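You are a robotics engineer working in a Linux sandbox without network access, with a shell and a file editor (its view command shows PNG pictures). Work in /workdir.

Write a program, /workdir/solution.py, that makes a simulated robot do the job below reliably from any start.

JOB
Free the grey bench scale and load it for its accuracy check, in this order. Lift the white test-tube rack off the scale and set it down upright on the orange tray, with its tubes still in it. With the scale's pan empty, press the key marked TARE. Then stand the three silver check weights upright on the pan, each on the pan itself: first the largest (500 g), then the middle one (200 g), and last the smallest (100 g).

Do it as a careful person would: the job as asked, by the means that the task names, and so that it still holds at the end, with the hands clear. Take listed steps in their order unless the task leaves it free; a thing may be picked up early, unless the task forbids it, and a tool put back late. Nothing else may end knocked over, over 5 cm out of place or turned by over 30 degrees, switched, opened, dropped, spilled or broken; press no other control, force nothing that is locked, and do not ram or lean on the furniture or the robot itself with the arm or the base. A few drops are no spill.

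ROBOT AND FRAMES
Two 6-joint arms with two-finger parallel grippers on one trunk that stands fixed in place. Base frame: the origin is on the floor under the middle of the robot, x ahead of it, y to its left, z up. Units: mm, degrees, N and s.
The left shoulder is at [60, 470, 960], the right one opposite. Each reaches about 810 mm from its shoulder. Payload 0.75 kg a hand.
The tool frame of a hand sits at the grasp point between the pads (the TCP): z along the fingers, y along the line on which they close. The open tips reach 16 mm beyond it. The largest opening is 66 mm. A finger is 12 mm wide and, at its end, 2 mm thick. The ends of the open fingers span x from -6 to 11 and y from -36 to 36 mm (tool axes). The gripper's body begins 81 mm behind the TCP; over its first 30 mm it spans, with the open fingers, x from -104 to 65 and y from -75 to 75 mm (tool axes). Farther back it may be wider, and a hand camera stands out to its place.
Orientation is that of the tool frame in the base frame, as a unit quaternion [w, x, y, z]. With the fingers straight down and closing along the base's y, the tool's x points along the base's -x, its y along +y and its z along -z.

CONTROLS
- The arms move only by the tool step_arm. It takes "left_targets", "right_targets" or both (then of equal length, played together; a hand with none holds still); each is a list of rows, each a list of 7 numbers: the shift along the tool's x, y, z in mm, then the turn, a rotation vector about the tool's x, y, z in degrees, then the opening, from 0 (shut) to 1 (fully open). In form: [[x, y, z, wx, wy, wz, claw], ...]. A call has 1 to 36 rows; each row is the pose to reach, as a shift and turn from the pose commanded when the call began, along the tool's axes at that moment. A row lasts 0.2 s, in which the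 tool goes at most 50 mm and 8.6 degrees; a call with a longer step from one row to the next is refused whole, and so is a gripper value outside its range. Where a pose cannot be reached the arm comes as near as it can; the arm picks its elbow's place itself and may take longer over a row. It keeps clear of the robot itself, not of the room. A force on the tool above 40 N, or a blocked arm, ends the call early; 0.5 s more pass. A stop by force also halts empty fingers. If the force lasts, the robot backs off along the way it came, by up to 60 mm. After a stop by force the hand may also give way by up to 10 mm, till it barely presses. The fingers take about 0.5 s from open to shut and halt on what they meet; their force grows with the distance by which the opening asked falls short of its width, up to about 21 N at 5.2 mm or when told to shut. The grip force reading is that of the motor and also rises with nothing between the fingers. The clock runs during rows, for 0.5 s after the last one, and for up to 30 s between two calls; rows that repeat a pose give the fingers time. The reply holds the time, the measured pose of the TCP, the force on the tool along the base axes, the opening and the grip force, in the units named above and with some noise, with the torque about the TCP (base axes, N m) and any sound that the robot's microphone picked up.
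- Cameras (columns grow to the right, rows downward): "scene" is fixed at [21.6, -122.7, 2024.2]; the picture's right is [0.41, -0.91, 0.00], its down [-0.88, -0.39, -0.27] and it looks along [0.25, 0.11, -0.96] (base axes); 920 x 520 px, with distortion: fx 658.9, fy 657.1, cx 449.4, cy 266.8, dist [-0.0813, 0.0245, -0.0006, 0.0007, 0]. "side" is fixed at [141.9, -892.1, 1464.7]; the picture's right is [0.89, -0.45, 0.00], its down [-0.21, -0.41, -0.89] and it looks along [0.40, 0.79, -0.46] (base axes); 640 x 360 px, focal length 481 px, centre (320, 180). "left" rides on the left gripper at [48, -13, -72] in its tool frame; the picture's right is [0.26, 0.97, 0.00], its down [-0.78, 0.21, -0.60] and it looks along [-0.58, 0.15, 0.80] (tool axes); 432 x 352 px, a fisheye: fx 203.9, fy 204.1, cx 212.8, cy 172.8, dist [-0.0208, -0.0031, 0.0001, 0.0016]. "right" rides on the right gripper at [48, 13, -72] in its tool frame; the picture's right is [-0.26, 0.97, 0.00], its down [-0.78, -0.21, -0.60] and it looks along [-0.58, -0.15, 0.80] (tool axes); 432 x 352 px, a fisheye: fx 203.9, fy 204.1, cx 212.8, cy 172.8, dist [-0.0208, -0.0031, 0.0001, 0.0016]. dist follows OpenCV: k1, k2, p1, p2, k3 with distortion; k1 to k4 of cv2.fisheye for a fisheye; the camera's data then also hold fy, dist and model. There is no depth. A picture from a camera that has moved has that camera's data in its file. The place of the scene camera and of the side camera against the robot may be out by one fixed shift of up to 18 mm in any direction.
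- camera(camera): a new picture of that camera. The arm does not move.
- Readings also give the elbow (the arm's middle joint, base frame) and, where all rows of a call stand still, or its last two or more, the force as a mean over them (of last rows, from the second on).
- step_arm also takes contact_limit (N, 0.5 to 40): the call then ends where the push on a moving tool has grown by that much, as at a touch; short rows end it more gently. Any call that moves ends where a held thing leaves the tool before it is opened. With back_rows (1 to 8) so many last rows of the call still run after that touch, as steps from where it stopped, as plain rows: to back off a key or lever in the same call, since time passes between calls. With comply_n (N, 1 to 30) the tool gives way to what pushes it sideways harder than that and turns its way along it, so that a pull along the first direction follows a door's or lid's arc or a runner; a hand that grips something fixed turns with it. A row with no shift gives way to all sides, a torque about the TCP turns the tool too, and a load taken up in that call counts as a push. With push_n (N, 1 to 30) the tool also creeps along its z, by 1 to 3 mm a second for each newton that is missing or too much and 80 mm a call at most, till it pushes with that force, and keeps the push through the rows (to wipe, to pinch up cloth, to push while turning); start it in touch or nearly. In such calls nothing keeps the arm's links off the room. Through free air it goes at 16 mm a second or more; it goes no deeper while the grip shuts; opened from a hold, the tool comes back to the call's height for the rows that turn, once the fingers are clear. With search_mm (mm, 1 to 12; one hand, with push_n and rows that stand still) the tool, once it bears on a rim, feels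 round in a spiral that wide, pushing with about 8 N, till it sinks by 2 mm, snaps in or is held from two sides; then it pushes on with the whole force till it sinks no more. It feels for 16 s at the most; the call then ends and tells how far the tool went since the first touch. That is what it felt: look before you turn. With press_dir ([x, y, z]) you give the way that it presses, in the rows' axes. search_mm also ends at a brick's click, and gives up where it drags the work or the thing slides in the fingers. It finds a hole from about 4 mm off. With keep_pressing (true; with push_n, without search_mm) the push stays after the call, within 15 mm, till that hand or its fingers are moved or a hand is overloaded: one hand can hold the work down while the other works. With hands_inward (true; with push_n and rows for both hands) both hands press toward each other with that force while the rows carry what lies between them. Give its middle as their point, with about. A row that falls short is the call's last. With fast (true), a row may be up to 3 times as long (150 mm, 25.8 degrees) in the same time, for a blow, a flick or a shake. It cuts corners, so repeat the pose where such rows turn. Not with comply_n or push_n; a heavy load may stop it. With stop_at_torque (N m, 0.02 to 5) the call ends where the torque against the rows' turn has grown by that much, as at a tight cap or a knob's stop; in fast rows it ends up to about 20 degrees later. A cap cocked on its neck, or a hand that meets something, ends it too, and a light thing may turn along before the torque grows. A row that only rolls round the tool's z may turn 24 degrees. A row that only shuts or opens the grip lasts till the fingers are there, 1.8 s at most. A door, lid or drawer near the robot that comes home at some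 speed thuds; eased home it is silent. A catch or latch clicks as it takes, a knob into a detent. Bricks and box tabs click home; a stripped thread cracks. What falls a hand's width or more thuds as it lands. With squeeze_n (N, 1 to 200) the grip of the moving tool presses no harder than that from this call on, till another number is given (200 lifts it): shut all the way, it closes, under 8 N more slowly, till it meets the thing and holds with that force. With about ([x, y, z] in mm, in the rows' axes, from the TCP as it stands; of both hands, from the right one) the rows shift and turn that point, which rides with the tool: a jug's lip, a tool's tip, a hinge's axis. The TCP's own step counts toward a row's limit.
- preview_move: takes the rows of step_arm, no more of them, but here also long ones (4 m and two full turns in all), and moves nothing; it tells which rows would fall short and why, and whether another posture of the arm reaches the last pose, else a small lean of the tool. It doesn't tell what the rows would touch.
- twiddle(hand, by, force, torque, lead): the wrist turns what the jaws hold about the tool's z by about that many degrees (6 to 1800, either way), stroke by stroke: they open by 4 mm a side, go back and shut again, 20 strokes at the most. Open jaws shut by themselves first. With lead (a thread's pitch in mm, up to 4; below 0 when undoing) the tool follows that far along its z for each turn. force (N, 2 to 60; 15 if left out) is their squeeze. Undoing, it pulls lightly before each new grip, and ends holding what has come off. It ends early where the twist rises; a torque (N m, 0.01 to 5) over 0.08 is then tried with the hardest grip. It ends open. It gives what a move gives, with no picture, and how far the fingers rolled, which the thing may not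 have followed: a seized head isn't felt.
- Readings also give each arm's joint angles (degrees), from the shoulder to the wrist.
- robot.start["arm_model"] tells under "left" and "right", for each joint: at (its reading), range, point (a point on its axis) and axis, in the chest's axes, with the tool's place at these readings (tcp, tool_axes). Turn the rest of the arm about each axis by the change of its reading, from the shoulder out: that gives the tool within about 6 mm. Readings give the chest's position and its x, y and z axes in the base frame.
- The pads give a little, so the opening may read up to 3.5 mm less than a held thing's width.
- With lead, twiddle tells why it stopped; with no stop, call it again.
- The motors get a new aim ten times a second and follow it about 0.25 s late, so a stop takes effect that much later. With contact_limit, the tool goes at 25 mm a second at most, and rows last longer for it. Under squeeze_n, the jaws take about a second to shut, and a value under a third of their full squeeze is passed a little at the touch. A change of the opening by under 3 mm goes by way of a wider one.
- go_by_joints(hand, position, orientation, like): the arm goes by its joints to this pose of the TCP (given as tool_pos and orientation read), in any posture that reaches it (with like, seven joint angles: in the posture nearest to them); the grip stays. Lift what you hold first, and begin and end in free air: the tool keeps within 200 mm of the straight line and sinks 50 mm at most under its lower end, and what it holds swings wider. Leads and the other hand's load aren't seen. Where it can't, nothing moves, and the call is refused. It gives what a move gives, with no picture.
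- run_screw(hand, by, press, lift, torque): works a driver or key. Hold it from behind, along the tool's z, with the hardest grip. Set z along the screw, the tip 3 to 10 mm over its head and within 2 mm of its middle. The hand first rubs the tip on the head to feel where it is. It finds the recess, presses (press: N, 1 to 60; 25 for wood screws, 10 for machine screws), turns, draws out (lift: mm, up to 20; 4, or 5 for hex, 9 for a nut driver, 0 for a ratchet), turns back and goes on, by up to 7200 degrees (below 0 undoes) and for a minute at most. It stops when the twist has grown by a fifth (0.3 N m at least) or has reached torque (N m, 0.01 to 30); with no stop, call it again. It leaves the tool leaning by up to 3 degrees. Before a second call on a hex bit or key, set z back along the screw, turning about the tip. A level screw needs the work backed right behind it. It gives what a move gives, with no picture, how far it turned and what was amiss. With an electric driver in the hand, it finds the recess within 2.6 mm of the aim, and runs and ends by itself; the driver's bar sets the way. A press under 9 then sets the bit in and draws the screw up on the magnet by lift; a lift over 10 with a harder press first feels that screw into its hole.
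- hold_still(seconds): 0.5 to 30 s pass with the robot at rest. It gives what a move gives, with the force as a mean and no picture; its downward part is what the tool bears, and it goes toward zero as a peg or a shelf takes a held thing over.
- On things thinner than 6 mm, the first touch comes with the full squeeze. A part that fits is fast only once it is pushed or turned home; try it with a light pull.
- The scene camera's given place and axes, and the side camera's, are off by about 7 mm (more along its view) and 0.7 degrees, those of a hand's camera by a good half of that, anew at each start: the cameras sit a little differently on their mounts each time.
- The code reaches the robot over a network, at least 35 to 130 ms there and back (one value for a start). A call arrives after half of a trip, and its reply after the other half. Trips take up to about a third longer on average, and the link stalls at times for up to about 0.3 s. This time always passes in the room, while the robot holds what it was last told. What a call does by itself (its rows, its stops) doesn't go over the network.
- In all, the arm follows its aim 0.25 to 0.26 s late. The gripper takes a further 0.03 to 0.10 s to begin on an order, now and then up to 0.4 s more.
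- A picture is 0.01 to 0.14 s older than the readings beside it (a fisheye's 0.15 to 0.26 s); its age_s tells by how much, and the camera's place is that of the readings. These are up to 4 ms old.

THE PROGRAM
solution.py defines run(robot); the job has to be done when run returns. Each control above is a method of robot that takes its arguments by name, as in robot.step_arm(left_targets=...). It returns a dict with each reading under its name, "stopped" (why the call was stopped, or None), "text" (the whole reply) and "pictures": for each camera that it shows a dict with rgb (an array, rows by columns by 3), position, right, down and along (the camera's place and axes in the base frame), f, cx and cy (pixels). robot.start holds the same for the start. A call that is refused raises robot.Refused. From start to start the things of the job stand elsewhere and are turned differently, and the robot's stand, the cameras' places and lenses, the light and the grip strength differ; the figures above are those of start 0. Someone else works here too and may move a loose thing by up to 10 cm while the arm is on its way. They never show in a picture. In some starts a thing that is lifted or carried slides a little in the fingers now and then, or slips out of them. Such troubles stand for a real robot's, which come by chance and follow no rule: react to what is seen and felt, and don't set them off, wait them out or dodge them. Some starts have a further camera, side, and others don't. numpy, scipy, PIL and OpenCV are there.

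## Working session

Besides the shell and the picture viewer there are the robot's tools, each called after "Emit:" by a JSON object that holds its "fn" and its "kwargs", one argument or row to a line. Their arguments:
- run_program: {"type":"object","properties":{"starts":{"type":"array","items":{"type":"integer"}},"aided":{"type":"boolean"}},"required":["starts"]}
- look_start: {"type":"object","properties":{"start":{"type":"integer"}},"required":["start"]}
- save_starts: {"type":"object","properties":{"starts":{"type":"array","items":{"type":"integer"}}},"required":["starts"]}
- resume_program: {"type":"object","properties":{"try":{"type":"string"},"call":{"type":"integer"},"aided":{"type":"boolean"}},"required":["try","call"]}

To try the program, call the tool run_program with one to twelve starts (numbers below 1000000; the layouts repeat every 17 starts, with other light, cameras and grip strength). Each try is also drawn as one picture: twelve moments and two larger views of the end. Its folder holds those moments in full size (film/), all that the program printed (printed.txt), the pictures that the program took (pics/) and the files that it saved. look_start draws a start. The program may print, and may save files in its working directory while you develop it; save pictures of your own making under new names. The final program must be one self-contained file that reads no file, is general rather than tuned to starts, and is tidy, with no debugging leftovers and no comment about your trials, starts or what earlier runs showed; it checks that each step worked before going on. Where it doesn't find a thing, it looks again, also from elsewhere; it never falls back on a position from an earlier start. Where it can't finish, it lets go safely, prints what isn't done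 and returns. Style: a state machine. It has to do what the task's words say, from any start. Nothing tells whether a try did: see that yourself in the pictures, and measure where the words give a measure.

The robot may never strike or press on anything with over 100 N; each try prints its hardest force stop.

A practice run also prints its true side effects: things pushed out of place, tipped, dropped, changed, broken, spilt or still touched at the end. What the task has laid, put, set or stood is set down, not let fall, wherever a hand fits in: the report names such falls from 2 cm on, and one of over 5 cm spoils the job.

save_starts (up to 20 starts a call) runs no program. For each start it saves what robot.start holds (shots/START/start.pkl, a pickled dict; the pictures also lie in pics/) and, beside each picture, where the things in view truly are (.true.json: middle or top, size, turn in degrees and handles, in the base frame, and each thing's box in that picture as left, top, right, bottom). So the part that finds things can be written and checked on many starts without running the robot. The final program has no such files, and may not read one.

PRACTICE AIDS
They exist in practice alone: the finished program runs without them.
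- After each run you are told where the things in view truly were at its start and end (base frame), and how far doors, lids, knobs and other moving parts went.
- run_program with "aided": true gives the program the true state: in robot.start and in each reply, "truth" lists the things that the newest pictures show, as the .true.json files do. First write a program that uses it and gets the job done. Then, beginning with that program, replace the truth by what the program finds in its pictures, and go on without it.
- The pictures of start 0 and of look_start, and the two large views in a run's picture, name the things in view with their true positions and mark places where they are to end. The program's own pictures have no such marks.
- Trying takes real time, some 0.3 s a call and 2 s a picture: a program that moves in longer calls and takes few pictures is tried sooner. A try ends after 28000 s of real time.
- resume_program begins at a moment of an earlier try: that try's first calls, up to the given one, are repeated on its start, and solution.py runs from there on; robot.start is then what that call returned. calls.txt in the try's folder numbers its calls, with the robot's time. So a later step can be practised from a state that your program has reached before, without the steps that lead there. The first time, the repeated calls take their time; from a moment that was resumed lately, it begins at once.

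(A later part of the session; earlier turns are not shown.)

Emit:
{"fn": "run_program", "kwargs": {
  "starts": [121,122,123,124,125,126,127,128,129,130,131,132],
  "aided": true
}}

```text
start 121: the program ran to its end; ended at 472 s after 235 calls; force stops 0; side effects: none; picture: runs/030_start121/film.png
truly, at the start (base frame, mm): test-tube rack middle [460.0, -214.0, 997.0], turned -180.0 degrees; orange tray middle [484.0, 168.0, 859.0], turned 94.0 degrees; tare key middle [250.0, -283.0, 902.0], slid to -0.0 (shut 0.0, open 2.0); large check weight middle [398.0, -549.0, 884.0], turned -111.0 degrees; scale pan top [430.0, -214.0, 961.0], turned -90.0 degrees; middle check weight middle [455.0, -481.0, 875.0], turned 35.0 degrees; small check weight middle [294.0, 75.0, 870.0], turned 45.0 degrees; tube cap middle [450.0, -323.0, 1079.0], turned -135.0 degrees; tube cap middle [408.0, -244.0, 1079.0], turned -133.0 degrees; waste tube middle [450.0, -323.0, 1024.0], turned -135.0 degrees; empty tube middle [408.0, -244.0, 1024.0], turned -133.0 degrees; tube cap middle [491.0, -264.0, 1079.0], turned 134.0 degrees; tube cap middle [450.0, -204.0, 1079.0], turned 152.0 degrees; balance tube middle [491.0, -264.0, 1024.0], turned 134.0 degrees; empty tube middle [450.0, -204.0, 1024.0], turned 152.0 degrees; cell light button middle [608.0, -510.0, 1140.0], slid to -0.0 (shut 0.0, open 2.0)
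truly, at the end (base frame, mm): test-tube rack middle [485.0, 166.0, 889.0], turned -87.0 degrees; orange tray middle [484.0, 168.0, 859.0], turned 94.0 degrees; tare key middle [250.0, -283.0, 902.0], slid to -0.0 (shut 0.0, open 2.0); large check weight middle [370.0, -302.0, 996.0], turned -66.0 degrees; scale pan top [430.0, -214.0, 961.0], turned -90.0 degrees; middle check weight middle [449.0, -301.0, 987.0], turned 32.0 degrees; small check weight middle [451.0, -167.0, 982.0], turned 23.0 degrees
truly, parts that move: tare key slides from 0 (shut) to 2 (open) mm: -0 at the start, -0 to 1.5 on the way, -0 at the end; cell light button slides from 0 (shut) to 2 (open) mm: -0 at the start, -0 to -0 on the way, -0 at the end; scale power key slides from 0 (shut) to 2 (open) mm: -0 at the start, -0 to -0 on the way, -0 at the end; monitor power button slides from 0 (shut) to 2 (open) mm: -0 at the start, -0 to -0 on the way, -0 at the end; top drawer slides from 0 (shut) to 475 (open) mm: 0 at the start, 0 to 0 on the way, 0 at the end; second drawer slides from 0 (shut) to 475 (open) mm: 0 at the start, 0 to 0 on the way, 0 at the end
  misplace rack take_rack -31 -32 13
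The scale is tared and loaded.
calls 235

start 122: the program ran to its end; ended at 583 s after 282 calls; force stops 0; side effects: none; picture: runs/030_start122/film.png
truly, at the start (base frame, mm): test-tube rack middle [460.0, -317.0, 997.0], turned 180.0 degrees; orange tray middle [411.0, 121.0, 859.0], turned 133.0 degrees; tare key middle [250.0, -386.0, 902.0], slid to -0.0 (shut 0.0, open 2.0); large check weight middle [473.0, -532.0, 884.0], turned -73.0 degrees; scale pan top [430.0, -317.0, 961.0], turned -90.0 degrees; middle check weight middle [472.0, -665.0, 875.0], turned 125.0 degrees; small check weight middle [323.0, -133.0, 870.0], turned -1.0 degrees; tube cap middle [408.0, -347.0, 1079.0], turned -133.0 degrees; tube cap middle [450.0, -307.0, 1079.0], turned 152.0 degrees; empty tube middle [408.0, -347.0, 1024.0], turned -133.0 degrees; tube cap middle [450.0, -426.0, 1079.0], turned -135.0 degrees; empty tube middle [450.0, -307.0, 1024.0], turned 152.0 degrees; tube cap middle [491.0, -367.0, 1079.0], turned 134.0 degrees; tube cap middle [512.0, -307.0, 1079.0], turned 130.0 degrees; waste tube middle [450.0, -426.0, 1024.0], turned -135.0 degrees; balance tube middle [491.0, -367.0, 1024.0], turned 134.0 degrees
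truly, at the end (base frame, mm): test-tube rack middle [417.0, 135.0, 889.0], turned 133.0 degrees; orange tray middle [411.0, 121.0, 859.0], turned 133.0 degrees; tare key middle [250.0, -386.0, 902.0], slid to -0.0 (shut 0.0, open 2.0); large check weight middle [453.0, -405.0, 996.0], turned -117.0 degrees; scale pan top [430.0, -317.0, 961.0], turned -90.0 degrees; middle check weight middle [452.0, -270.0, 987.0], turned 166.0 degrees; small check weight middle [374.0, -316.0, 982.0], turned 90.0 degrees; stirring rod middle [305.0, -900.0, 853.0], turned -84.0 degrees
truly, parts that move: tare key slides from 0 (shut) to 2 (open) mm: -0 at the start, -0 to 1.5 on the way, -0 at the end; scale power key slides from 0 (shut) to 2 (open) mm: -0 at the start, -0 to -0 on the way, -0 at the end; cell light button slides from 0 (shut) to 2 (open) mm: -0 at the start, -0 to -0 on the way, -0 at the end; top drawer slides from 0 (shut) to 475 (open) mm: 0 at the start, 0 to 0 on the way, 0 at the end; vortex mixer key slides from 0 (shut) to 2 (open) mm: -0 at the start, -0 to -0 on the way, -0 at the end; second drawer slides from 0 (shut) to 475 (open) mm: 0 at the start, 0 to 0 on the way, 0 at the end; vortex cup slides from 0 (shut) to 3 (open) mm: -0 at the start, -0 to -0 on the way, -0 at the end; heater key slides from 0 (shut) to 2 (open) mm: -0 at the start, -0 to -0 on the way, -0 at the end
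  misplace rack take_rack -39 -13 12
[10] take_rack: the right hand does not see the scale's keys
[188] take_weight: the middle weight is not where it was seen
The scale is tared and loaded.
calls 282

start 123: the program ran to its end; ended at 544 s after 276 calls; force stops 0; side effects: none; picture: runs/030_start123/film.png
truly, at the start (base frame, mm): test-tube rack middle [510.0, -320.0, 997.0], turned 180.0 degrees; orange tray middle [514.0, 121.0, 859.0], turned -80.0 degrees; tare key middle [300.0, -389.0, 902.0], slid to -0.0 (shut 0.0, open 2.0); large check weight middle [545.0, -528.0, 884.0], turned -107.0 degrees; scale pan top [480.0, -320.0, 961.0], turned -90.0 degrees; middle check weight middle [644.0, -579.0, 875.0], turned -78.0 degrees; small check weight middle [426.0, -143.0, 870.0], turned 26.0 degrees; tube cap middle [458.0, -350.0, 1079.0], turned -133.0 degrees; empty tube middle [458.0, -350.0, 1024.0], turned -133.0 degrees; tube cap middle [500.0, -310.0, 1079.0], turned 152.0 degrees; tube cap middle [500.0, -429.0, 1079.0], turned -135.0 degrees; empty tube middle [500.0, -310.0, 1024.0], turned 152.0 degrees; tube cap middle [541.0, -370.0, 1079.0], turned 134.0 degrees; scale power key middle [300.0, -245.0, 902.0], slid to -0.0 (shut 0.0, open 2.0); waste tube middle [500.0, -429.0, 1024.0], turned -135.0 degrees; tube cap middle [562.0, -310.0, 1079.0], turned 130.0 degrees
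truly, at the end (base frame, mm): test-tube rack middle [512.0, 123.0, 889.0], turned -80.0 degrees; orange tray middle [514.0, 121.0, 859.0], turned -80.0 degrees; tare key middle [300.0, -389.0, 902.0], slid to -0.0 (shut 0.0, open 2.0); large check weight middle [499.0, -410.0, 996.0], turned -153.0 degrees; scale pan top [480.0, -320.0, 961.0], turned -90.0 degrees; middle check weight middle [460.0, -228.0, 987.0], turned -34.0 degrees; small check weight middle [464.0, -318.0, 982.0], turned 92.0 degrees
truly, parts that move: tare key slides from 0 (shut) to 2 (open) mm: -0 at the start, -0 to 1.5 on the way, -0 at the end; scale power key slides from 0 (shut) to 2 (open) mm: -0 at the start, -0 to -0 on the way, -0 at the end; monitor power button slides from 0 (shut) to 2 (open) mm: -0 at the start, -0 to -0 on the way, -0 at the end; cell light button slides from 0 (shut) to 2 (open) mm: -0 at the start, -0 to -0 on the way, -0 at the end; top drawer slides from 0 (shut) to 475 (open) mm: 0 at the start, 0 to 0 on the way, 0 at the end; second drawer slides from 0 (shut) to 475 (open) mm: 0 at the start, 0 to 0 on the way, 0 at the end; vortex mixer key slides from 0 (shut) to 2 (open) mm: -0 at the start, -0 to -0 on the way, -0 at the end; vortex cup slides from 0 (shut) to 3 (open) mm: -0 at the start, -0 to -0 on the way, -0 at the end
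  misplace tray set_rack -48 41 -6
The scale is tared and loaded.
calls 276

start 124: the program ran to its end; ended at 490 s after 230 calls; force stops 0; side effects: none; picture: runs/030_start124/film.png
truly, at the start (base frame, mm): test-tube rack middle [410.0, -233.0, 997.0], turned -180.0 degrees; orange tray middle [365.0, 227.0, 859.0], turned -148.0 degrees; tare key middle [200.0, -302.0, 902.0], slid to -0.0 (shut 0.0, open 2.0); large check weight middle [290.0, -524.0, 884.0], turned 30.0 degrees; scale pan top [380.0, -233.0, 961.0], turned -90.0 degrees; middle check weight middle [462.0, -574.0, 875.0], turned 119.0 degrees; small check weight middle [372.0, -16.0, 870.0], turned 40.0 degrees; tube cap middle [400.0, -342.0, 1079.0], turned -135.0 degrees; tube cap middle [358.0, -263.0, 1079.0], turned -133.0 degrees; waste tube middle [400.0, -342.0, 1024.0], turned -135.0 degrees; tube cap middle [441.0, -283.0, 1079.0], turned 134.0 degrees; empty tube middle [358.0, -263.0, 1024.0], turned -133.0 degrees; tube cap middle [400.0, -223.0, 1079.0], turned 152.0 degrees; balance tube middle [441.0, -283.0, 1024.0], turned 134.0 degrees; tube cap middle [462.0, -223.0, 1079.0], turned 130.0 degrees; empty tube middle [400.0, -223.0, 1024.0], turned 152.0 degrees
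truly, at the end (base frame, mm): test-tube rack middle [358.0, 226.0, 889.0], turned -148.0 degrees; orange tray middle [365.0, 227.0, 859.0], turned -147.0 degrees; tare key middle [200.0, -302.0, 902.0], slid to -0.0 (shut 0.0, open 2.0); large check weight middle [399.0, -320.0, 996.0], turned 75.0 degrees; scale pan top [380.0, -233.0, 961.0], turned -90.0 degrees; middle check weight middle [360.0, -186.0, 987.0], turned -173.0 degrees; small check weight middle [322.0, -274.0, 982.0], turned 109.0 degrees; stirring rod middle [255.0, -950.0, 853.0], turned -84.0 degrees
truly, parts that move: tare key slides from 0 (shut) to 2 (open) mm: -0 at the start, -0 to 1.5 on the way, -0 at the end; scale power key slides from 0 (shut) to 2 (open) mm: -0 at the start, -0 to -0 on the way, -0 at the end; cell light button slides from 0 (shut) to 2 (open) mm: -0 at the start, -0 to -0 on the way, -0 at the end; top drawer slides from 0 (shut) to 475 (open) mm: 0 at the start, 0 to 0 on the way, 0 at the end; second drawer slides from 0 (shut) to 475 (open) mm: 0 at the start, 0 to 0 on the way, 0 at the end; vortex mixer key slides from 0 (shut) to 2 (open) mm: -0 at the start, -0 to -0 on the way, -0 at the end; vortex cup slides from 0 (shut) to 3 (open) mm: -0 at the start, -0 to -0 on the way, -0 at the end
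  misplace tray set_rack 74 41 13
The scale is tared and loaded.
calls 230

start 125: the program ran to its end; ended at 504 s after 248 calls; force stops 0; side effects: none; picture: runs/030_start125/film.png
truly, at the start (base frame, mm): test-tube rack middle [510.0, -140.0, 997.0], turned 180.0 degrees; orange tray middle [500.0, 190.0, 859.0], turned 0.0 degrees; tare key middle [300.0, -209.0, 902.0], slid to -0.0 (shut 0.0, open 2.0); large check weight middle [341.0, -362.0, 884.0], turned -49.0 degrees; scale pan top [480.0, -140.0, 961.0], turned -90.0 degrees; middle check weight middle [500.0, -339.0, 875.0], turned -61.0 degrees; small check weight middle [347.0, 122.0, 870.0], turned -149.0 degrees; tube cap middle [458.0, -170.0, 1079.0], turned -133.0 degrees; tube cap middle [500.0, -249.0, 1079.0], turned -135.0 degrees; empty tube middle [458.0, -170.0, 1024.0], turned -133.0 degrees; tube cap middle [500.0, -130.0, 1079.0], turned 152.0 degrees; waste tube middle [500.0, -249.0, 1024.0], turned -135.0 degrees; tube cap middle [541.0, -190.0, 1079.0], turned 134.0 degrees; empty tube middle [500.0, -130.0, 1024.0], turned 152.0 degrees; balance tube middle [541.0, -190.0, 1024.0], turned 134.0 degrees; tube cap middle [562.0, -130.0, 1079.0], turned 130.0 degrees
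truly, at the end (base frame, mm): test-tube rack middle [502.0, 188.0, 889.0], turned -179.0 degrees; orange tray middle [500.0, 190.0, 859.0], turned 0.0 degrees; tare key middle [300.0, -209.0, 902.0], slid to -0.0 (shut 0.0, open 2.0); large check weight middle [498.0, -91.0, 996.0], turned -72.0 degrees; scale pan top [480.0, -140.0, 961.0], turned -90.0 degrees; middle check weight middle [457.0, -182.0, 987.0], turned -105.0 degrees; small check weight middle [420.0, -49.0, 982.0], turned -171.0 degrees; stirring rod middle [355.0, -750.0, 853.0], turned -84.0 degrees
truly, parts that move: tare key slides from 0 (shut) to 2 (open) mm: -0 at the start, -0 to 1.5 on the way, -0 at the end; scale power key slides from 0 (shut) to 2 (open) mm: -0 at the start, -0 to -0 on the way, -0 at the end; cell light button slides from 0 (shut) to 2 (open) mm: -0 at the start, -0 to -0 on the way, -0 at the end; top drawer slides from 0 (shut) to 475 (open) mm: 0 at the start, 0 to 0 on the way, 0 at the end; second drawer slides from 0 (shut) to 475 (open) mm: 0 at the start, 0 to 0 on the way, 0 at the end; vortex mixer key slides from 0 (shut) to 2 (open) mm: -0 at the start, -0 to -0 on the way, -0 at the end
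  misplace rack take_rack 41 1 15
The scale is tared and loaded.
calls 248

start 126: the program ran to its end; ended at 590 s after 288 calls; force stops 0; side effects: none; picture: runs/030_start126/film.png
truly, at the start (base frame, mm): test-tube rack middle [510.0, -252.0, 997.0], turned 180.0 degrees; orange tray middle [560.0, 193.0, 859.0], turned 166.0 degrees; tare key middle [300.0, -321.0, 902.0], slid to -0.0 (shut 0.0, open 2.0); large check weight middle [540.0, -528.0, 884.0], turned 90.0 degrees; middle check weight middle [651.0, -512.0, 875.0], turned 103.0 degrees; small check weight middle [320.0, 75.0, 870.0], turned -145.0 degrees; tube cap middle [458.0, -282.0, 1079.0], turned -133.0 degrees; tube cap middle [500.0, -361.0, 1079.0], turned -135.0 degrees; empty tube middle [458.0, -282.0, 1024.0], turned -133.0 degrees; waste tube middle [500.0, -361.0, 1024.0], turned -135.0 degrees; tube cap middle [500.0, -242.0, 1079.0], turned 152.0 degrees; tube cap middle [541.0, -302.0, 1079.0], turned 134.0 degrees; empty tube middle [500.0, -242.0, 1024.0], turned 152.0 degrees; balance tube middle [541.0, -302.0, 1024.0], turned 134.0 degrees; tube cap middle [562.0, -242.0, 1079.0], turned 130.0 degrees; empty tube middle [562.0, -242.0, 1024.0], turned 130.0 degrees
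truly, at the end (base frame, mm): test-tube rack middle [559.0, 194.0, 889.0], turned 168.0 degrees; orange tray middle [560.0, 193.0, 859.0], turned 166.0 degrees; tare key middle [300.0, -321.0, 902.0], slid to -0.0 (shut 0.0, open 2.0); large check weight middle [499.0, -157.0, 996.0], turned 148.0 degrees; scale pan top [480.0, -252.0, 961.0], turned -90.0 degrees; middle check weight middle [502.0, -338.0, 987.0], turned 104.0 degrees; small check weight middle [461.0, -249.0, 982.0], turned 172.0 degrees; stirring rod middle [355.0, -800.0, 853.0], turned -84.0 degrees
truly, parts that move: tare key slides from 0 (shut) to 2 (open) mm: -0 at the start, -0 to 1.5 on the way, -0 at the end; scale power key slides from 0 (shut) to 2 (open) mm: -0 at the start, -0 to -0 on the way, -0 at the end; cell light button slides from 0 (shut) to 2 (open) mm: -0 at the start, -0 to -0 on the way, -0 at the end; top drawer slides from 0 (shut) to 475 (open) mm: 0 at the start, 0 to 0 on the way, 0 at the end; vortex cup slides from 0 (shut) to 3 (open) mm: -0 at the start, -0 to -0 on the way, -0 at the end; second drawer slides from 0 (shut) to 475 (open) mm: 0 at the start, 0 to 0 on the way, 0 at the end; vortex mixer key slides from 0 (shut) to 2 (open) mm: -0 at the start, -0 to -0 on the way, -0 at the end; heater key slides from 0 (shut) to 2 (open) mm: -0 at the start, -0 to -0 on the way, -0 at the end
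  misplace tray set_rack -53 17 4
[139] take_weight: the large weight is not where it was seen
[161] carry_weight: the right hand stopped in row 4 (right hand): the held thing left the tool; the commanded pose is now the measured one
The scale is tared and loaded.
calls 288

start 127: the program ran to its end; ended at 491 s after 251 calls; force stops 0; side effects: none; picture: runs/030_start127/film.png
truly, at the start (base frame, mm): test-tube rack middle [510.0, -140.0, 997.0], turned 180.0 degrees; orange tray middle [496.0, 223.0, 859.0], turned -12.0 degrees; tare key middle [300.0, -209.0, 902.0], slid to -0.0 (shut 0.0, open 2.0); large check weight middle [492.0, -481.0, 884.0], turned 119.0 degrees; scale pan top [480.0, -140.0, 961.0], turned -90.0 degrees; middle check weight middle [578.0, -356.0, 875.0], turned 118.0 degrees; small check weight middle [335.0, 187.0, 870.0], turned 108.0 degrees; tube cap middle [458.0, -170.0, 1079.0], turned -133.0 degrees; tube cap middle [500.0, -249.0, 1079.0], turned -135.0 degrees; empty tube middle [458.0, -170.0, 1024.0], turned -133.0 degrees; tube cap middle [500.0, -130.0, 1079.0], turned 152.0 degrees; waste tube middle [500.0, -249.0, 1024.0], turned -135.0 degrees; tube cap middle [541.0, -190.0, 1079.0], turned 134.0 degrees; empty tube middle [500.0, -130.0, 1024.0], turned 152.0 degrees; balance tube middle [541.0, -190.0, 1024.0], turned 134.0 degrees; tube cap middle [562.0, -130.0, 1079.0], turned 130.0 degrees
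truly, at the end (base frame, mm): test-tube rack middle [495.0, 219.0, 889.0], turned 169.0 degrees; orange tray middle [496.0, 223.0, 859.0], turned -12.0 degrees; tare key middle [300.0, -209.0, 902.0], slid to -0.0 (shut 0.0, open 2.0); large check weight middle [502.0, -95.0, 996.0], turned 140.0 degrees; scale pan top [480.0, -140.0, 961.0], turned -90.0 degrees; middle check weight middle [462.0, -186.0, 987.0], turned 95.0 degrees; small check weight middle [426.0, -53.0, 982.0], turned 85.0 degrees; stirring rod middle [355.0, -850.0, 853.0], turned -84.0 degrees
truly, parts that move: tare key slides from 0 (shut) to 2 (open) mm: -0 at the start, -0 to 1.5 on the way, -0 at the end; scale power key slides from 0 (shut) to 2 (open) mm: -0 at the start, -0 to -0 on the way, -0 at the end; cell light button slides from 0 (shut) to 2 (open) mm: -0 at the start, -0 to -0 on the way, -0 at the end; top drawer slides from 0 (shut) to 475 (open) mm: 0 at the start, 0 to 0 on the way, 0 at the end; second drawer slides from 0 (shut) to 475 (open) mm: 0 at the start, 0 to 0 on the way, 0 at the end; vortex cup slides from 0 (shut) to 3 (open) mm: -0 at the start, -0 to -0 on the way, -0 at the end
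  misplace rack take_rack -23 33 15
The scale is tared and loaded.
calls 251

start 128: the program ran to its end; ended at 578 s after 271 calls; force stops 0; side effects: none; picture: runs/030_start128/film.png
truly, at the start (base frame, mm): test-tube rack middle [560.0, -169.0, 997.0], turned -180.0 degrees; orange tray middle [548.0, 179.0, 859.0], turned -177.0 degrees; tare key middle [350.0, -238.0, 902.0], slid to -0.0 (shut 0.0, open 2.0); large check weight middle [596.0, -424.0, 884.0], turned -72.0 degrees; scale pan top [530.0, -169.0, 961.0], turned -90.0 degrees; middle check weight middle [586.0, -508.0, 875.0], turned -38.0 degrees; small check weight middle [411.0, 109.0, 870.0], turned -7.0 degrees; tube cap middle [508.0, -199.0, 1079.0], turned -133.0 degrees; empty tube middle [508.0, -199.0, 1024.0], turned -133.0 degrees; tube cap middle [550.0, -159.0, 1079.0], turned 152.0 degrees; tube cap middle [550.0, -278.0, 1079.0], turned -135.0 degrees; scale power key middle [350.0, -94.0, 902.0], slid to -0.0 (shut 0.0, open 2.0); empty tube middle [550.0, -159.0, 1024.0], turned 152.0 degrees; waste tube middle [550.0, -278.0, 1024.0], turned -135.0 degrees; tube cap middle [591.0, -219.0, 1079.0], turned 134.0 degrees; balance tube middle [591.0, -219.0, 1024.0], turned 134.0 degrees
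truly, at the end (base frame, mm): test-tube rack middle [549.0, 178.0, 889.0], turned -177.0 degrees; orange tray middle [548.0, 179.0, 859.0], turned -177.0 degrees; tare key middle [350.0, -238.0, 902.0], slid to -0.0 (shut 0.0, open 2.0); large check weight middle [471.0, -77.0, 996.0], turned -35.0 degrees; scale pan top [530.0, -169.0, 961.0], turned -90.0 degrees; middle check weight middle [553.0, -256.0, 987.0], turned -14.0 degrees; small check weight middle [512.0, -165.0, 982.0], turned -11.0 degrees
truly, parts that move: tare key slides from 0 (shut) to 2 (open) mm: -0 at the start, -0 to 1.5 on the way, -0 at the end; scale power key slides from 0 (shut) to 2 (open) mm: -0 at the start, -0 to -0 on the way, -0 at the end; cell light button slides from 0 (shut) to 2 (open) mm: -0 at the start, -0 to -0 on the way, -0 at the end; top drawer slides from 0 (shut) to 475 (open) mm: 0 at the start, 0 to 0 on the way, 0 at the end
[11] take_rack: the right hand does not see the scale's keys
  misplace tray set_rack 73 8 -10
[141] take_weight: the large weight is not where it was seen
The scale is tared and loaded.
calls 271

start 129: the program ran to its end; ended at 459 s after 232 calls; force stops 0; side effects: none; picture: runs/030_start129/film.png
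truly, at the start (base frame, mm): test-tube rack middle [510.0, 501.0, 997.0], turned -180.0 degrees; orange tray middle [500.0, 831.0, 859.0], turned 0.0 degrees; tare key middle [300.0, 432.0, 902.0], slid to -0.0 (shut 0.0, open 2.0); large check weight middle [321.0, 301.0, 884.0], turned 117.0 degrees; scale pan top [480.0, 501.0, 961.0], turned -90.0 degrees; middle check weight middle [663.0, 322.0, 875.0], turned -54.0 degrees; small check weight middle [364.0, 845.0, 870.0], turned 138.0 degrees; tube cap middle [500.0, 392.0, 1079.0], turned -135.0 degrees; tube cap middle [458.0, 471.0, 1079.0], turned -133.0 degrees; spray bottle trigger middle [533.0, -570.0, 1075.0], turned to -0.0 degrees (shut 0.0, open 20.0); waste tube middle [500.0, 392.0, 1024.0], turned -135.0 degrees; empty tube middle [458.0, 471.0, 1024.0], turned -133.0 degrees; sponge middle [365.0, -445.0, 866.0]; tube cap middle [500.0, 511.0, 1079.0], turned 152.0 degrees; tube cap middle [541.0, 451.0, 1079.0], turned 134.0 degrees; bottle cap middle [580.0, -460.0, 976.0], turned -90.0 degrees
truly, at the end (base frame, mm): test-tube rack middle [501.0, 834.0, 889.0], turned 180.0 degrees; orange tray middle [500.0, 831.0, 859.0], turned 0.0 degrees; tare key middle [300.0, 432.0, 902.0], slid to -0.0 (shut 0.0, open 2.0); large check weight middle [421.0, 410.0, 996.0], turned 49.0 degrees; scale pan top [480.0, 501.0, 961.0], turned -90.0 degrees; middle check weight middle [500.0, 450.0, 987.0], turned 171.0 degrees; small check weight middle [463.0, 544.0, 982.0], turned 119.0 degrees; scale power key middle [300.0, 576.0, 902.0], slid to -0.0 (shut 0.0, open 2.0); tube cap middle [449.0, 805.0, 971.0], turned -133.0 degrees; empty tube middle [449.0, 805.0, 916.0], turned -133.0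 degrees; tube cap middle [490.0, 725.0, 971.0], turned -135.0 degrees
truly, parts that move: tare key slides from 0 (shut) to 2 (open) mm: -0 at the start, -0 to 1.5 on the way, -0 at the end; spray bottle trigger turns from 0 (shut) to 20 (open) degrees: -0 at the start, -0 to -0 on the way, -0 at the end; scale power key slides from 0 (shut) to 2 (open) mm: -0 at the start, -0 to -0 on the way, -0 at the end; centrifuge start key slides from 0 (shut) to 2 (open) mm: -0 at the start, -0 to -0 on the way, -0 at the end; centrifuge stop key slides from 0 (shut) to 2 (open) mm: -0 at the start, -0 to -0 on the way, -0 at the end; cell light button slides from 0 (shut) to 2 (open) mm: -0 at the start, -0 to -0 on the way, -0 at the end; top drawer slides from 0 (shut) to 475 (open) mm: 0 at the start, 0 to 0 on the way, 0 at the end; second drawer slides from 0 (shut) to 475 (open) mm: 0 at the start, 0 to 0 on the way, 0 at the end
  misplace rack take_rack 32 -8 3
[182] carry_weight: the left hand stopped in row 6 (left hand): the held thing left the tool; the commanded pose is now the measured one
The scale is tared and loaded.
calls 232

start 130: the program ran to its end; ended at 495 s after 254 calls; force stops 0; side effects: none; picture: runs/030_start130/film.png
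truly, at the start (base frame, mm): test-tube rack middle [510.0, -135.0, 997.0], turned 180.0 degrees; orange tray middle [552.0, 245.0, 859.0], turned -164.0 degrees; tare key middle [300.0, -204.0, 902.0], slid to -0.0 (shut 0.0, open 2.0); large check weight middle [322.0, -403.0, 884.0], turned -142.0 degrees; middle check weight middle [634.0, -437.0, 875.0], turned 22.0 degrees; small check weight middle [335.0, 112.0, 870.0], turned 23.0 degrees; tube cap middle [458.0, -165.0, 1079.0], turned -133.0 degrees; tube cap middle [500.0, -244.0, 1079.0], turned -135.0 degrees; empty tube middle [458.0, -165.0, 1024.0], turned -133.0 degrees; waste tube middle [500.0, -244.0, 1024.0], turned -135.0 degrees; tube cap middle [500.0, -125.0, 1079.0], turned 152.0 degrees; tube cap middle [541.0, -185.0, 1079.0], turned 134.0 degrees; empty tube middle [500.0, -125.0, 1024.0], turned 152.0 degrees; balance tube middle [541.0, -185.0, 1024.0], turned 134.0 degrees; tube cap middle [562.0, -125.0, 1079.0], turned 130.0 degrees; empty tube middle [562.0, -125.0, 1024.0], turned 130.0 degrees
truly, at the end (base frame, mm): test-tube rack middle [553.0, 244.0, 889.0], turned -163.0 degrees; orange tray middle [552.0, 245.0, 859.0], turned -164.0 degrees; tare key middle [300.0, -204.0, 902.0], slid to -0.0 (shut 0.0, open 2.0); large check weight middle [463.0, -44.0, 996.0], turned -164.0 degrees; scale pan top [480.0, -135.0, 961.0], turned -90.0 degrees; middle check weight middle [501.0, -226.0, 987.0], turned 47.0 degrees; small check weight middle [463.0, -135.0, 982.0], turned 29.0 degrees; stirring rod middle [355.0, -850.0, 853.0], turned -84.0 degrees
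truly, parts that move: tare key slides from 0 (shut) to 2 (open) mm: -0 at the start, -0 to 1.5 on the way, -0 at the end; scale power key slides from 0 (shut) to 2 (open) mm: -0 at the start, -0 to -0 on the way, -0 at the end; cell light button slides from 0 (shut) to 2 (open) mm: -0 at the start, -0 to -0 on the way, -0 at the end; top drawer slides from 0 (shut) to 475 (open) mm: 0 at the start, 0 to 0 on the way, 0 at the end; second drawer slides from 0 (shut) to 475 (open) mm: 0 at the start, 0 to 0 on the way, 0 at the end; vortex cup slides from 0 (shut) to 3 (open) mm: -0 at the start, -0 to -0 on the way, -0 at the end; vortex mixer key slides from 0 (shut) to 2 (open) mm: -0 at the start, -0 to -0 on the way, -0 at the end
  misplace rack take_rack -29 -14 -2
The scale is tared and loaded.
calls 254

start 131: the program ran to its end; ended at 529 s after 267 calls; force stops 0; side effects: none; picture: runs/030_start131/film.png
truly, at the start (base frame, mm): test-tube rack middle [410.0, -185.0, 997.0], turned -180.0 degrees; orange tray middle [400.0, 145.0, 859.0], turned 0.0 degrees; tare key middle [200.0, -254.0, 902.0], slid to -0.0 (shut 0.0, open 2.0); large check weight middle [441.0, -461.0, 884.0], turned 131.0 degrees; scale pan top [380.0, -185.0, 961.0], turned -90.0 degrees; middle check weight middle [532.0, -485.0, 875.0], turned 105.0 degrees; small check weight middle [255.0, 61.0, 870.0], turned 5.0 degrees; tube cap middle [400.0, -294.0, 1079.0], turned -135.0 degrees; tube cap middle [358.0, -215.0, 1079.0], turned -133.0 degrees; waste tube middle [400.0, -294.0, 1024.0], turned -135.0 degrees; empty tube middle [358.0, -215.0, 1024.0], turned -133.0 degrees; tube cap middle [441.0, -235.0, 1079.0], turned 134.0 degrees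; tube cap middle [400.0, -175.0, 1079.0], turned 152.0 degrees; balance tube middle [441.0, -235.0, 1024.0], turned 134.0 degrees; empty tube middle [400.0, -175.0, 1024.0], turned 152.0 degrees; tube cap middle [462.0, -175.0, 1079.0], turned 130.0 degrees
truly, at the end (base frame, mm): test-tube rack middle [400.0, 142.0, 889.0], turned -179.0 degrees; orange tray middle [400.0, 145.0, 859.0], turned 0.0 degrees; tare key middle [200.0, -254.0, 902.0], slid to -0.0 (shut 0.0, open 2.0); large check weight middle [402.0, -274.0, 996.0], turned 153.0 degrees; scale pan top [380.0, -185.0, 961.0], turned -90.0 degrees; middle check weight middle [403.0, -95.0, 987.0], turned 165.0 degrees; small check weight middle [365.0, -183.0, 982.0], turned 1.0 degrees
truly, parts that move: tare key slides from 0 (shut) to 2 (open) mm: -0 at the start, -0 to 1.5 on the way, -0 at the end; scale power key slides from 0 (shut) to 2 (open) mm: -0 at the start, -0 to -0 on the way, -0 at the end; cell light button slides from 0 (shut) to 2 (open) mm: -0 at the start, -0 to -0 on the way, -0 at the end; top drawer slides from 0 (shut) to 475 (open) mm: 0 at the start, 0 to 0 on the way, 0 at the end
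  misplace tray set_rack -44 35 9
  ! 174 carry_weight thud
[174] carry_weight: the right hand stopped in row 7 (right hand): the held thing left the tool; the commanded pose is now the measured one
The scale is tared and loaded.
calls 267

start 132: the program ran to its end; ended at 531 s after 274 calls; force stops 0; side effects: none; picture: runs/030_start132/film.png
truly, at the start (base frame, mm): test-tube rack middle [541.0, 180.0, 997.0], turned -180.0 degrees; orange tray middle [533.0, 545.0, 859.0], turned 0.0 degrees; tare key middle [331.0, 111.0, 902.0], slid to -0.0 (shut 0.0, open 2.0); large check weight middle [412.0, -110.0, 884.0], turned -66.0 degrees; scale pan top [511.0, 180.0, 961.0], turned -90.0 degrees; middle check weight middle [588.0, -52.0, 875.0], turned -9.0 degrees; small check weight middle [330.0, 436.0, 870.0], turned -9.0 degrees; tube cap middle [489.0, 150.0, 1079.0], turned -133.0 degrees; tube cap middle [531.0, 190.0, 1079.0], turned 152.0 degrees; scale power key middle [331.0, 255.0, 902.0], slid to -0.0 (shut 0.0, open 2.0); empty tube middle [489.0, 150.0, 1024.0], turned -133.0 degrees; stirring rod middle [305.0, -500.0, 853.0], turned -84.0 degrees; empty tube middle [531.0, 190.0, 1024.0], turned 152.0 degrees; tube cap middle [593.0, 190.0, 1079.0], turned 130.0 degrees; tube cap middle [572.0, 130.0, 1079.0], turned 134.0 degrees; tube cap middle [531.0, 71.0, 1079.0], turned -135.0 degrees
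truly, at the end (base frame, mm): test-tube rack middle [525.0, 542.0, 889.0], turned -178.0 degrees; orange tray middle [533.0, 545.0, 859.0], turned 0.0 degrees; tare key middle [331.0, 111.0, 902.0], slid to -0.0 (shut 0.0, open 2.0); large check weight middle [534.0, 137.0, 996.0], turned -74.0 degrees; scale pan top [511.0, 180.0, 961.0], turned -90.0 degrees; middle check weight middle [452.0, 91.0, 987.0], turned 14.0 degrees; small check weight middle [494.0, 227.0, 982.0], turned -33.0 degrees; sponge middle [315.0, -795.0, 866.0]; spray bottle trigger middle [483.0, -920.0, 1075.0], turned to -0.0 degrees (shut 0.0, open 20.0)
truly, parts that move: tare key slides from 0 (shut) to 2 (open) mm: -0 at the start, -0 to 1.5 on the way, -0 at the end; scale power key slides from 0 (shut) to 2 (open) mm: -0 at the start, -0 to -0 on the way, -0 at the end; cell light button slides from 0 (shut) to 2 (open) mm: -0 at the start, -0 to -0 on the way, -0 at the end; top drawer slides from 0 (shut) to 475 (open) mm: 0 at the start, 0 to 0 on the way, 0 at the end; second drawer slides from 0 (shut) to 475 (open) mm: 0 at the start, 0 to 0 on the way, 0 at the end; vortex mixer key slides from 0 (shut) to 2 (open) mm: -0 at the start, -0 to -0 on the way, -0 at the end; vortex cup slides from 0 (shut) to 3 (open) mm: -0 at the start, -0 to -0 on the way, -0 at the end; spray bottle trigger turns from 0 (shut) to 20 (open) degrees: -0 at the start, -0 to -0 on the way, -0 at the end
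  misplace rack take_rack -46 5 11
[126] carry_weight: the load of the right hand slipped
The scale is tared and loaded.
calls 274
```

```bash
cd /workdir; echo '{}' > dev/cfg.json; cat dev/ends.py; cat dev/logs.py; cat runs/030_start122/trace.txt; echo; cat runs/030_start128/trace.txt; python dev/ends.py 030
```

```text
"""Crops of the last scene picture of each try of a run: python dev/ends.py 027"""
import sys, glob, json, re, os
import numpy as np, cv2
from PIL import Image, ImageDraw
tiles=[]
for d in sorted(glob.glob(f'/workdir/runs/{sys.argv[1]}_*')):
    f=sorted(glob.glob(d+'/pics/*_scene.png'))[-1]
    im=np.array(Image.open(f).convert('RGB')).astype(float)
    o=((im[...,0]-im[...,2])/(im[...,0]+25)>0.45)&(im[...,0]>150)&(im[...,1]>0.3*im[...,0])&(im[...,1]<0.75*im[...,0])
    s=cv2.blur(o.astype(np.float32),(150,150)); y,x=np.unravel_index(s.argmax(),s.shape)
    t=Image.open(f).convert('RGB').crop((x-105,y-105,x+105,y+105)).resize((315,315),Image.LANCZOS)
    ImageDraw.Draw(t).text((3,3),d.split('_start')[-1],fill=(255,0,255))
    tiles.append(t)
sheet=Image.new('RGB',(315*4,315*((len(tiles)+3)//4)))
for k,t in enumerate(tiles): sheet.paste(t,(k%4*315,k//4*315))
sheet.save('/workdir/dev/a.png')
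import sys,pickle,glob; sys.path.insert(0,'/workdir/dev')
from main import *
np.set_printoptions(precision=1,suppress=True,linewidth=200)
def logs(pattern):
    for f in sorted(glob.glob(f'/workdir/runs/{pattern}/log.pkl')):
        for e in pickle.load(open(f,'rb')):
            e['run']=f.split('/')[-2]; yield e
def view_of(e):
    if e['hand'] is None: return View(e['pic'],e.get('pose'),zoom=2)
    v=View(e['pic'],e['pose']); mask_fingers(v,e['tool'],e['width']); return v
def crop(v,c,half,k):
    g=lattice(np.arange(-half[1],half[1],1/k)+c[1],np.arange(-half[0],half[0],1/k)+c[0])[...,::-1]
    return cv2.remap(v.rgb,g.astype(np.float32),None,cv2.INTER_CUBIC).clip(0,255).astype(np.uint8)[:,:,::-1].copy()
def draw(im,px,c,half,k,col=(0,0,255),r=1):
    for p in px.reshape(-1,2): cv2.circle(im,tuple(int(a) for a in np.round((p-c+half)*k)),r,col,-1)
def sheet(ims,cols,out='/workdir/dev/a.png'):
    ims=ims+[ims[0]*0]*(-len(ims)%cols)
    cv2.imwrite(out,np.vstack([np.hstack(ims[i:i+cols]) for i in range(0,len(ims),cols)]))
def show(run,ns,cols=4,w=432):
    ims=[]
    for e in logs(run):
        if e['n'] in ns or e['tag'] in ns:
            im=e['pic']['rgb'][:,:,::-1]
            if e['hand'] is None:
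                v=view_of(e); P=e['truth'].get('scale pan'); c=v.pixels(np.array(P['top'])-[0,0,60]) if P else np.array([920,520]); im=crop(v,c,(432,352),.5)
            im=im.copy(); cv2.putText(im,f"{e['n']} {e['tag']}",(4,16),0,.5,(0,255,255),1); ims.append(cv2.resize(im,(w,w*352//432)))
    sheet(ims,min(cols,len(ims)))
def steps(run): return pickle.load(open(f'/workdir/runs/{run}/steps.pkl','rb'))
survey@0 find_weights@3 take_rack@4 take_rack@8 recover@10 survey@10 find_weights@12 take_rack@13 take_rack@16 carry_rack@45 carry_rack@54 pass_rack@55 carry_rack@84 set_rack@90 survey@120 find_weights@124 press_tare@125 survey@137 find_weights@140 take_weight@141 carry_weight@159 set_weight@164 survey@181 find_weights@184 take_weight@185 recover@188 survey@189 find_weights@192 take_weight@193 carry_weight@212 set_weight@224 survey@240 find_weights@243 take_weight@244 carry_weight@257 set_weight@264 survey@278 find_weights@281
[('tray', 1.0), ('scale', 0.6), ('rack 62', 1.6), ('rack 25', 1.4), ('rack 62', 3.8), ('rack 25', 6.8), ('key', 1.3), ('large', 2.0), ('middle', 2.7), ('small', 2.6)]
survey@0 find_weights@3 take_rack@4 take_rack@8 recover@11 survey@11 find_weights@13 take_rack@14 take_rack@17 carry_rack@42 carry_rack@48 pass_rack@49 carry_rack@87 set_rack@97 carry_rack@98 set_rack@101 survey@119 find_weights@122 press_tare@123 survey@134 find_weights@137 take_weight@138 recover@141 survey@142 find_weights@145 take_weight@146 carry_weight@161 set_weight@169 survey@184 find_weights@188 take_weight@189 carry_weight@204 set_weight@211 survey@223 find_weights@226 take_weight@227 carry_weight@243 set_weight@252 survey@266 find_weights@270
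[('tray', 1.1), ('scale', 0.8), ('rack 62', 1.0), ('rack 25', 1.0), ('rack 62', 1.1), ('rack 25', 1.2), ('key', 1.1), ('large', 1.1), ('middle', 1.1), ('small', 1.2)]
```

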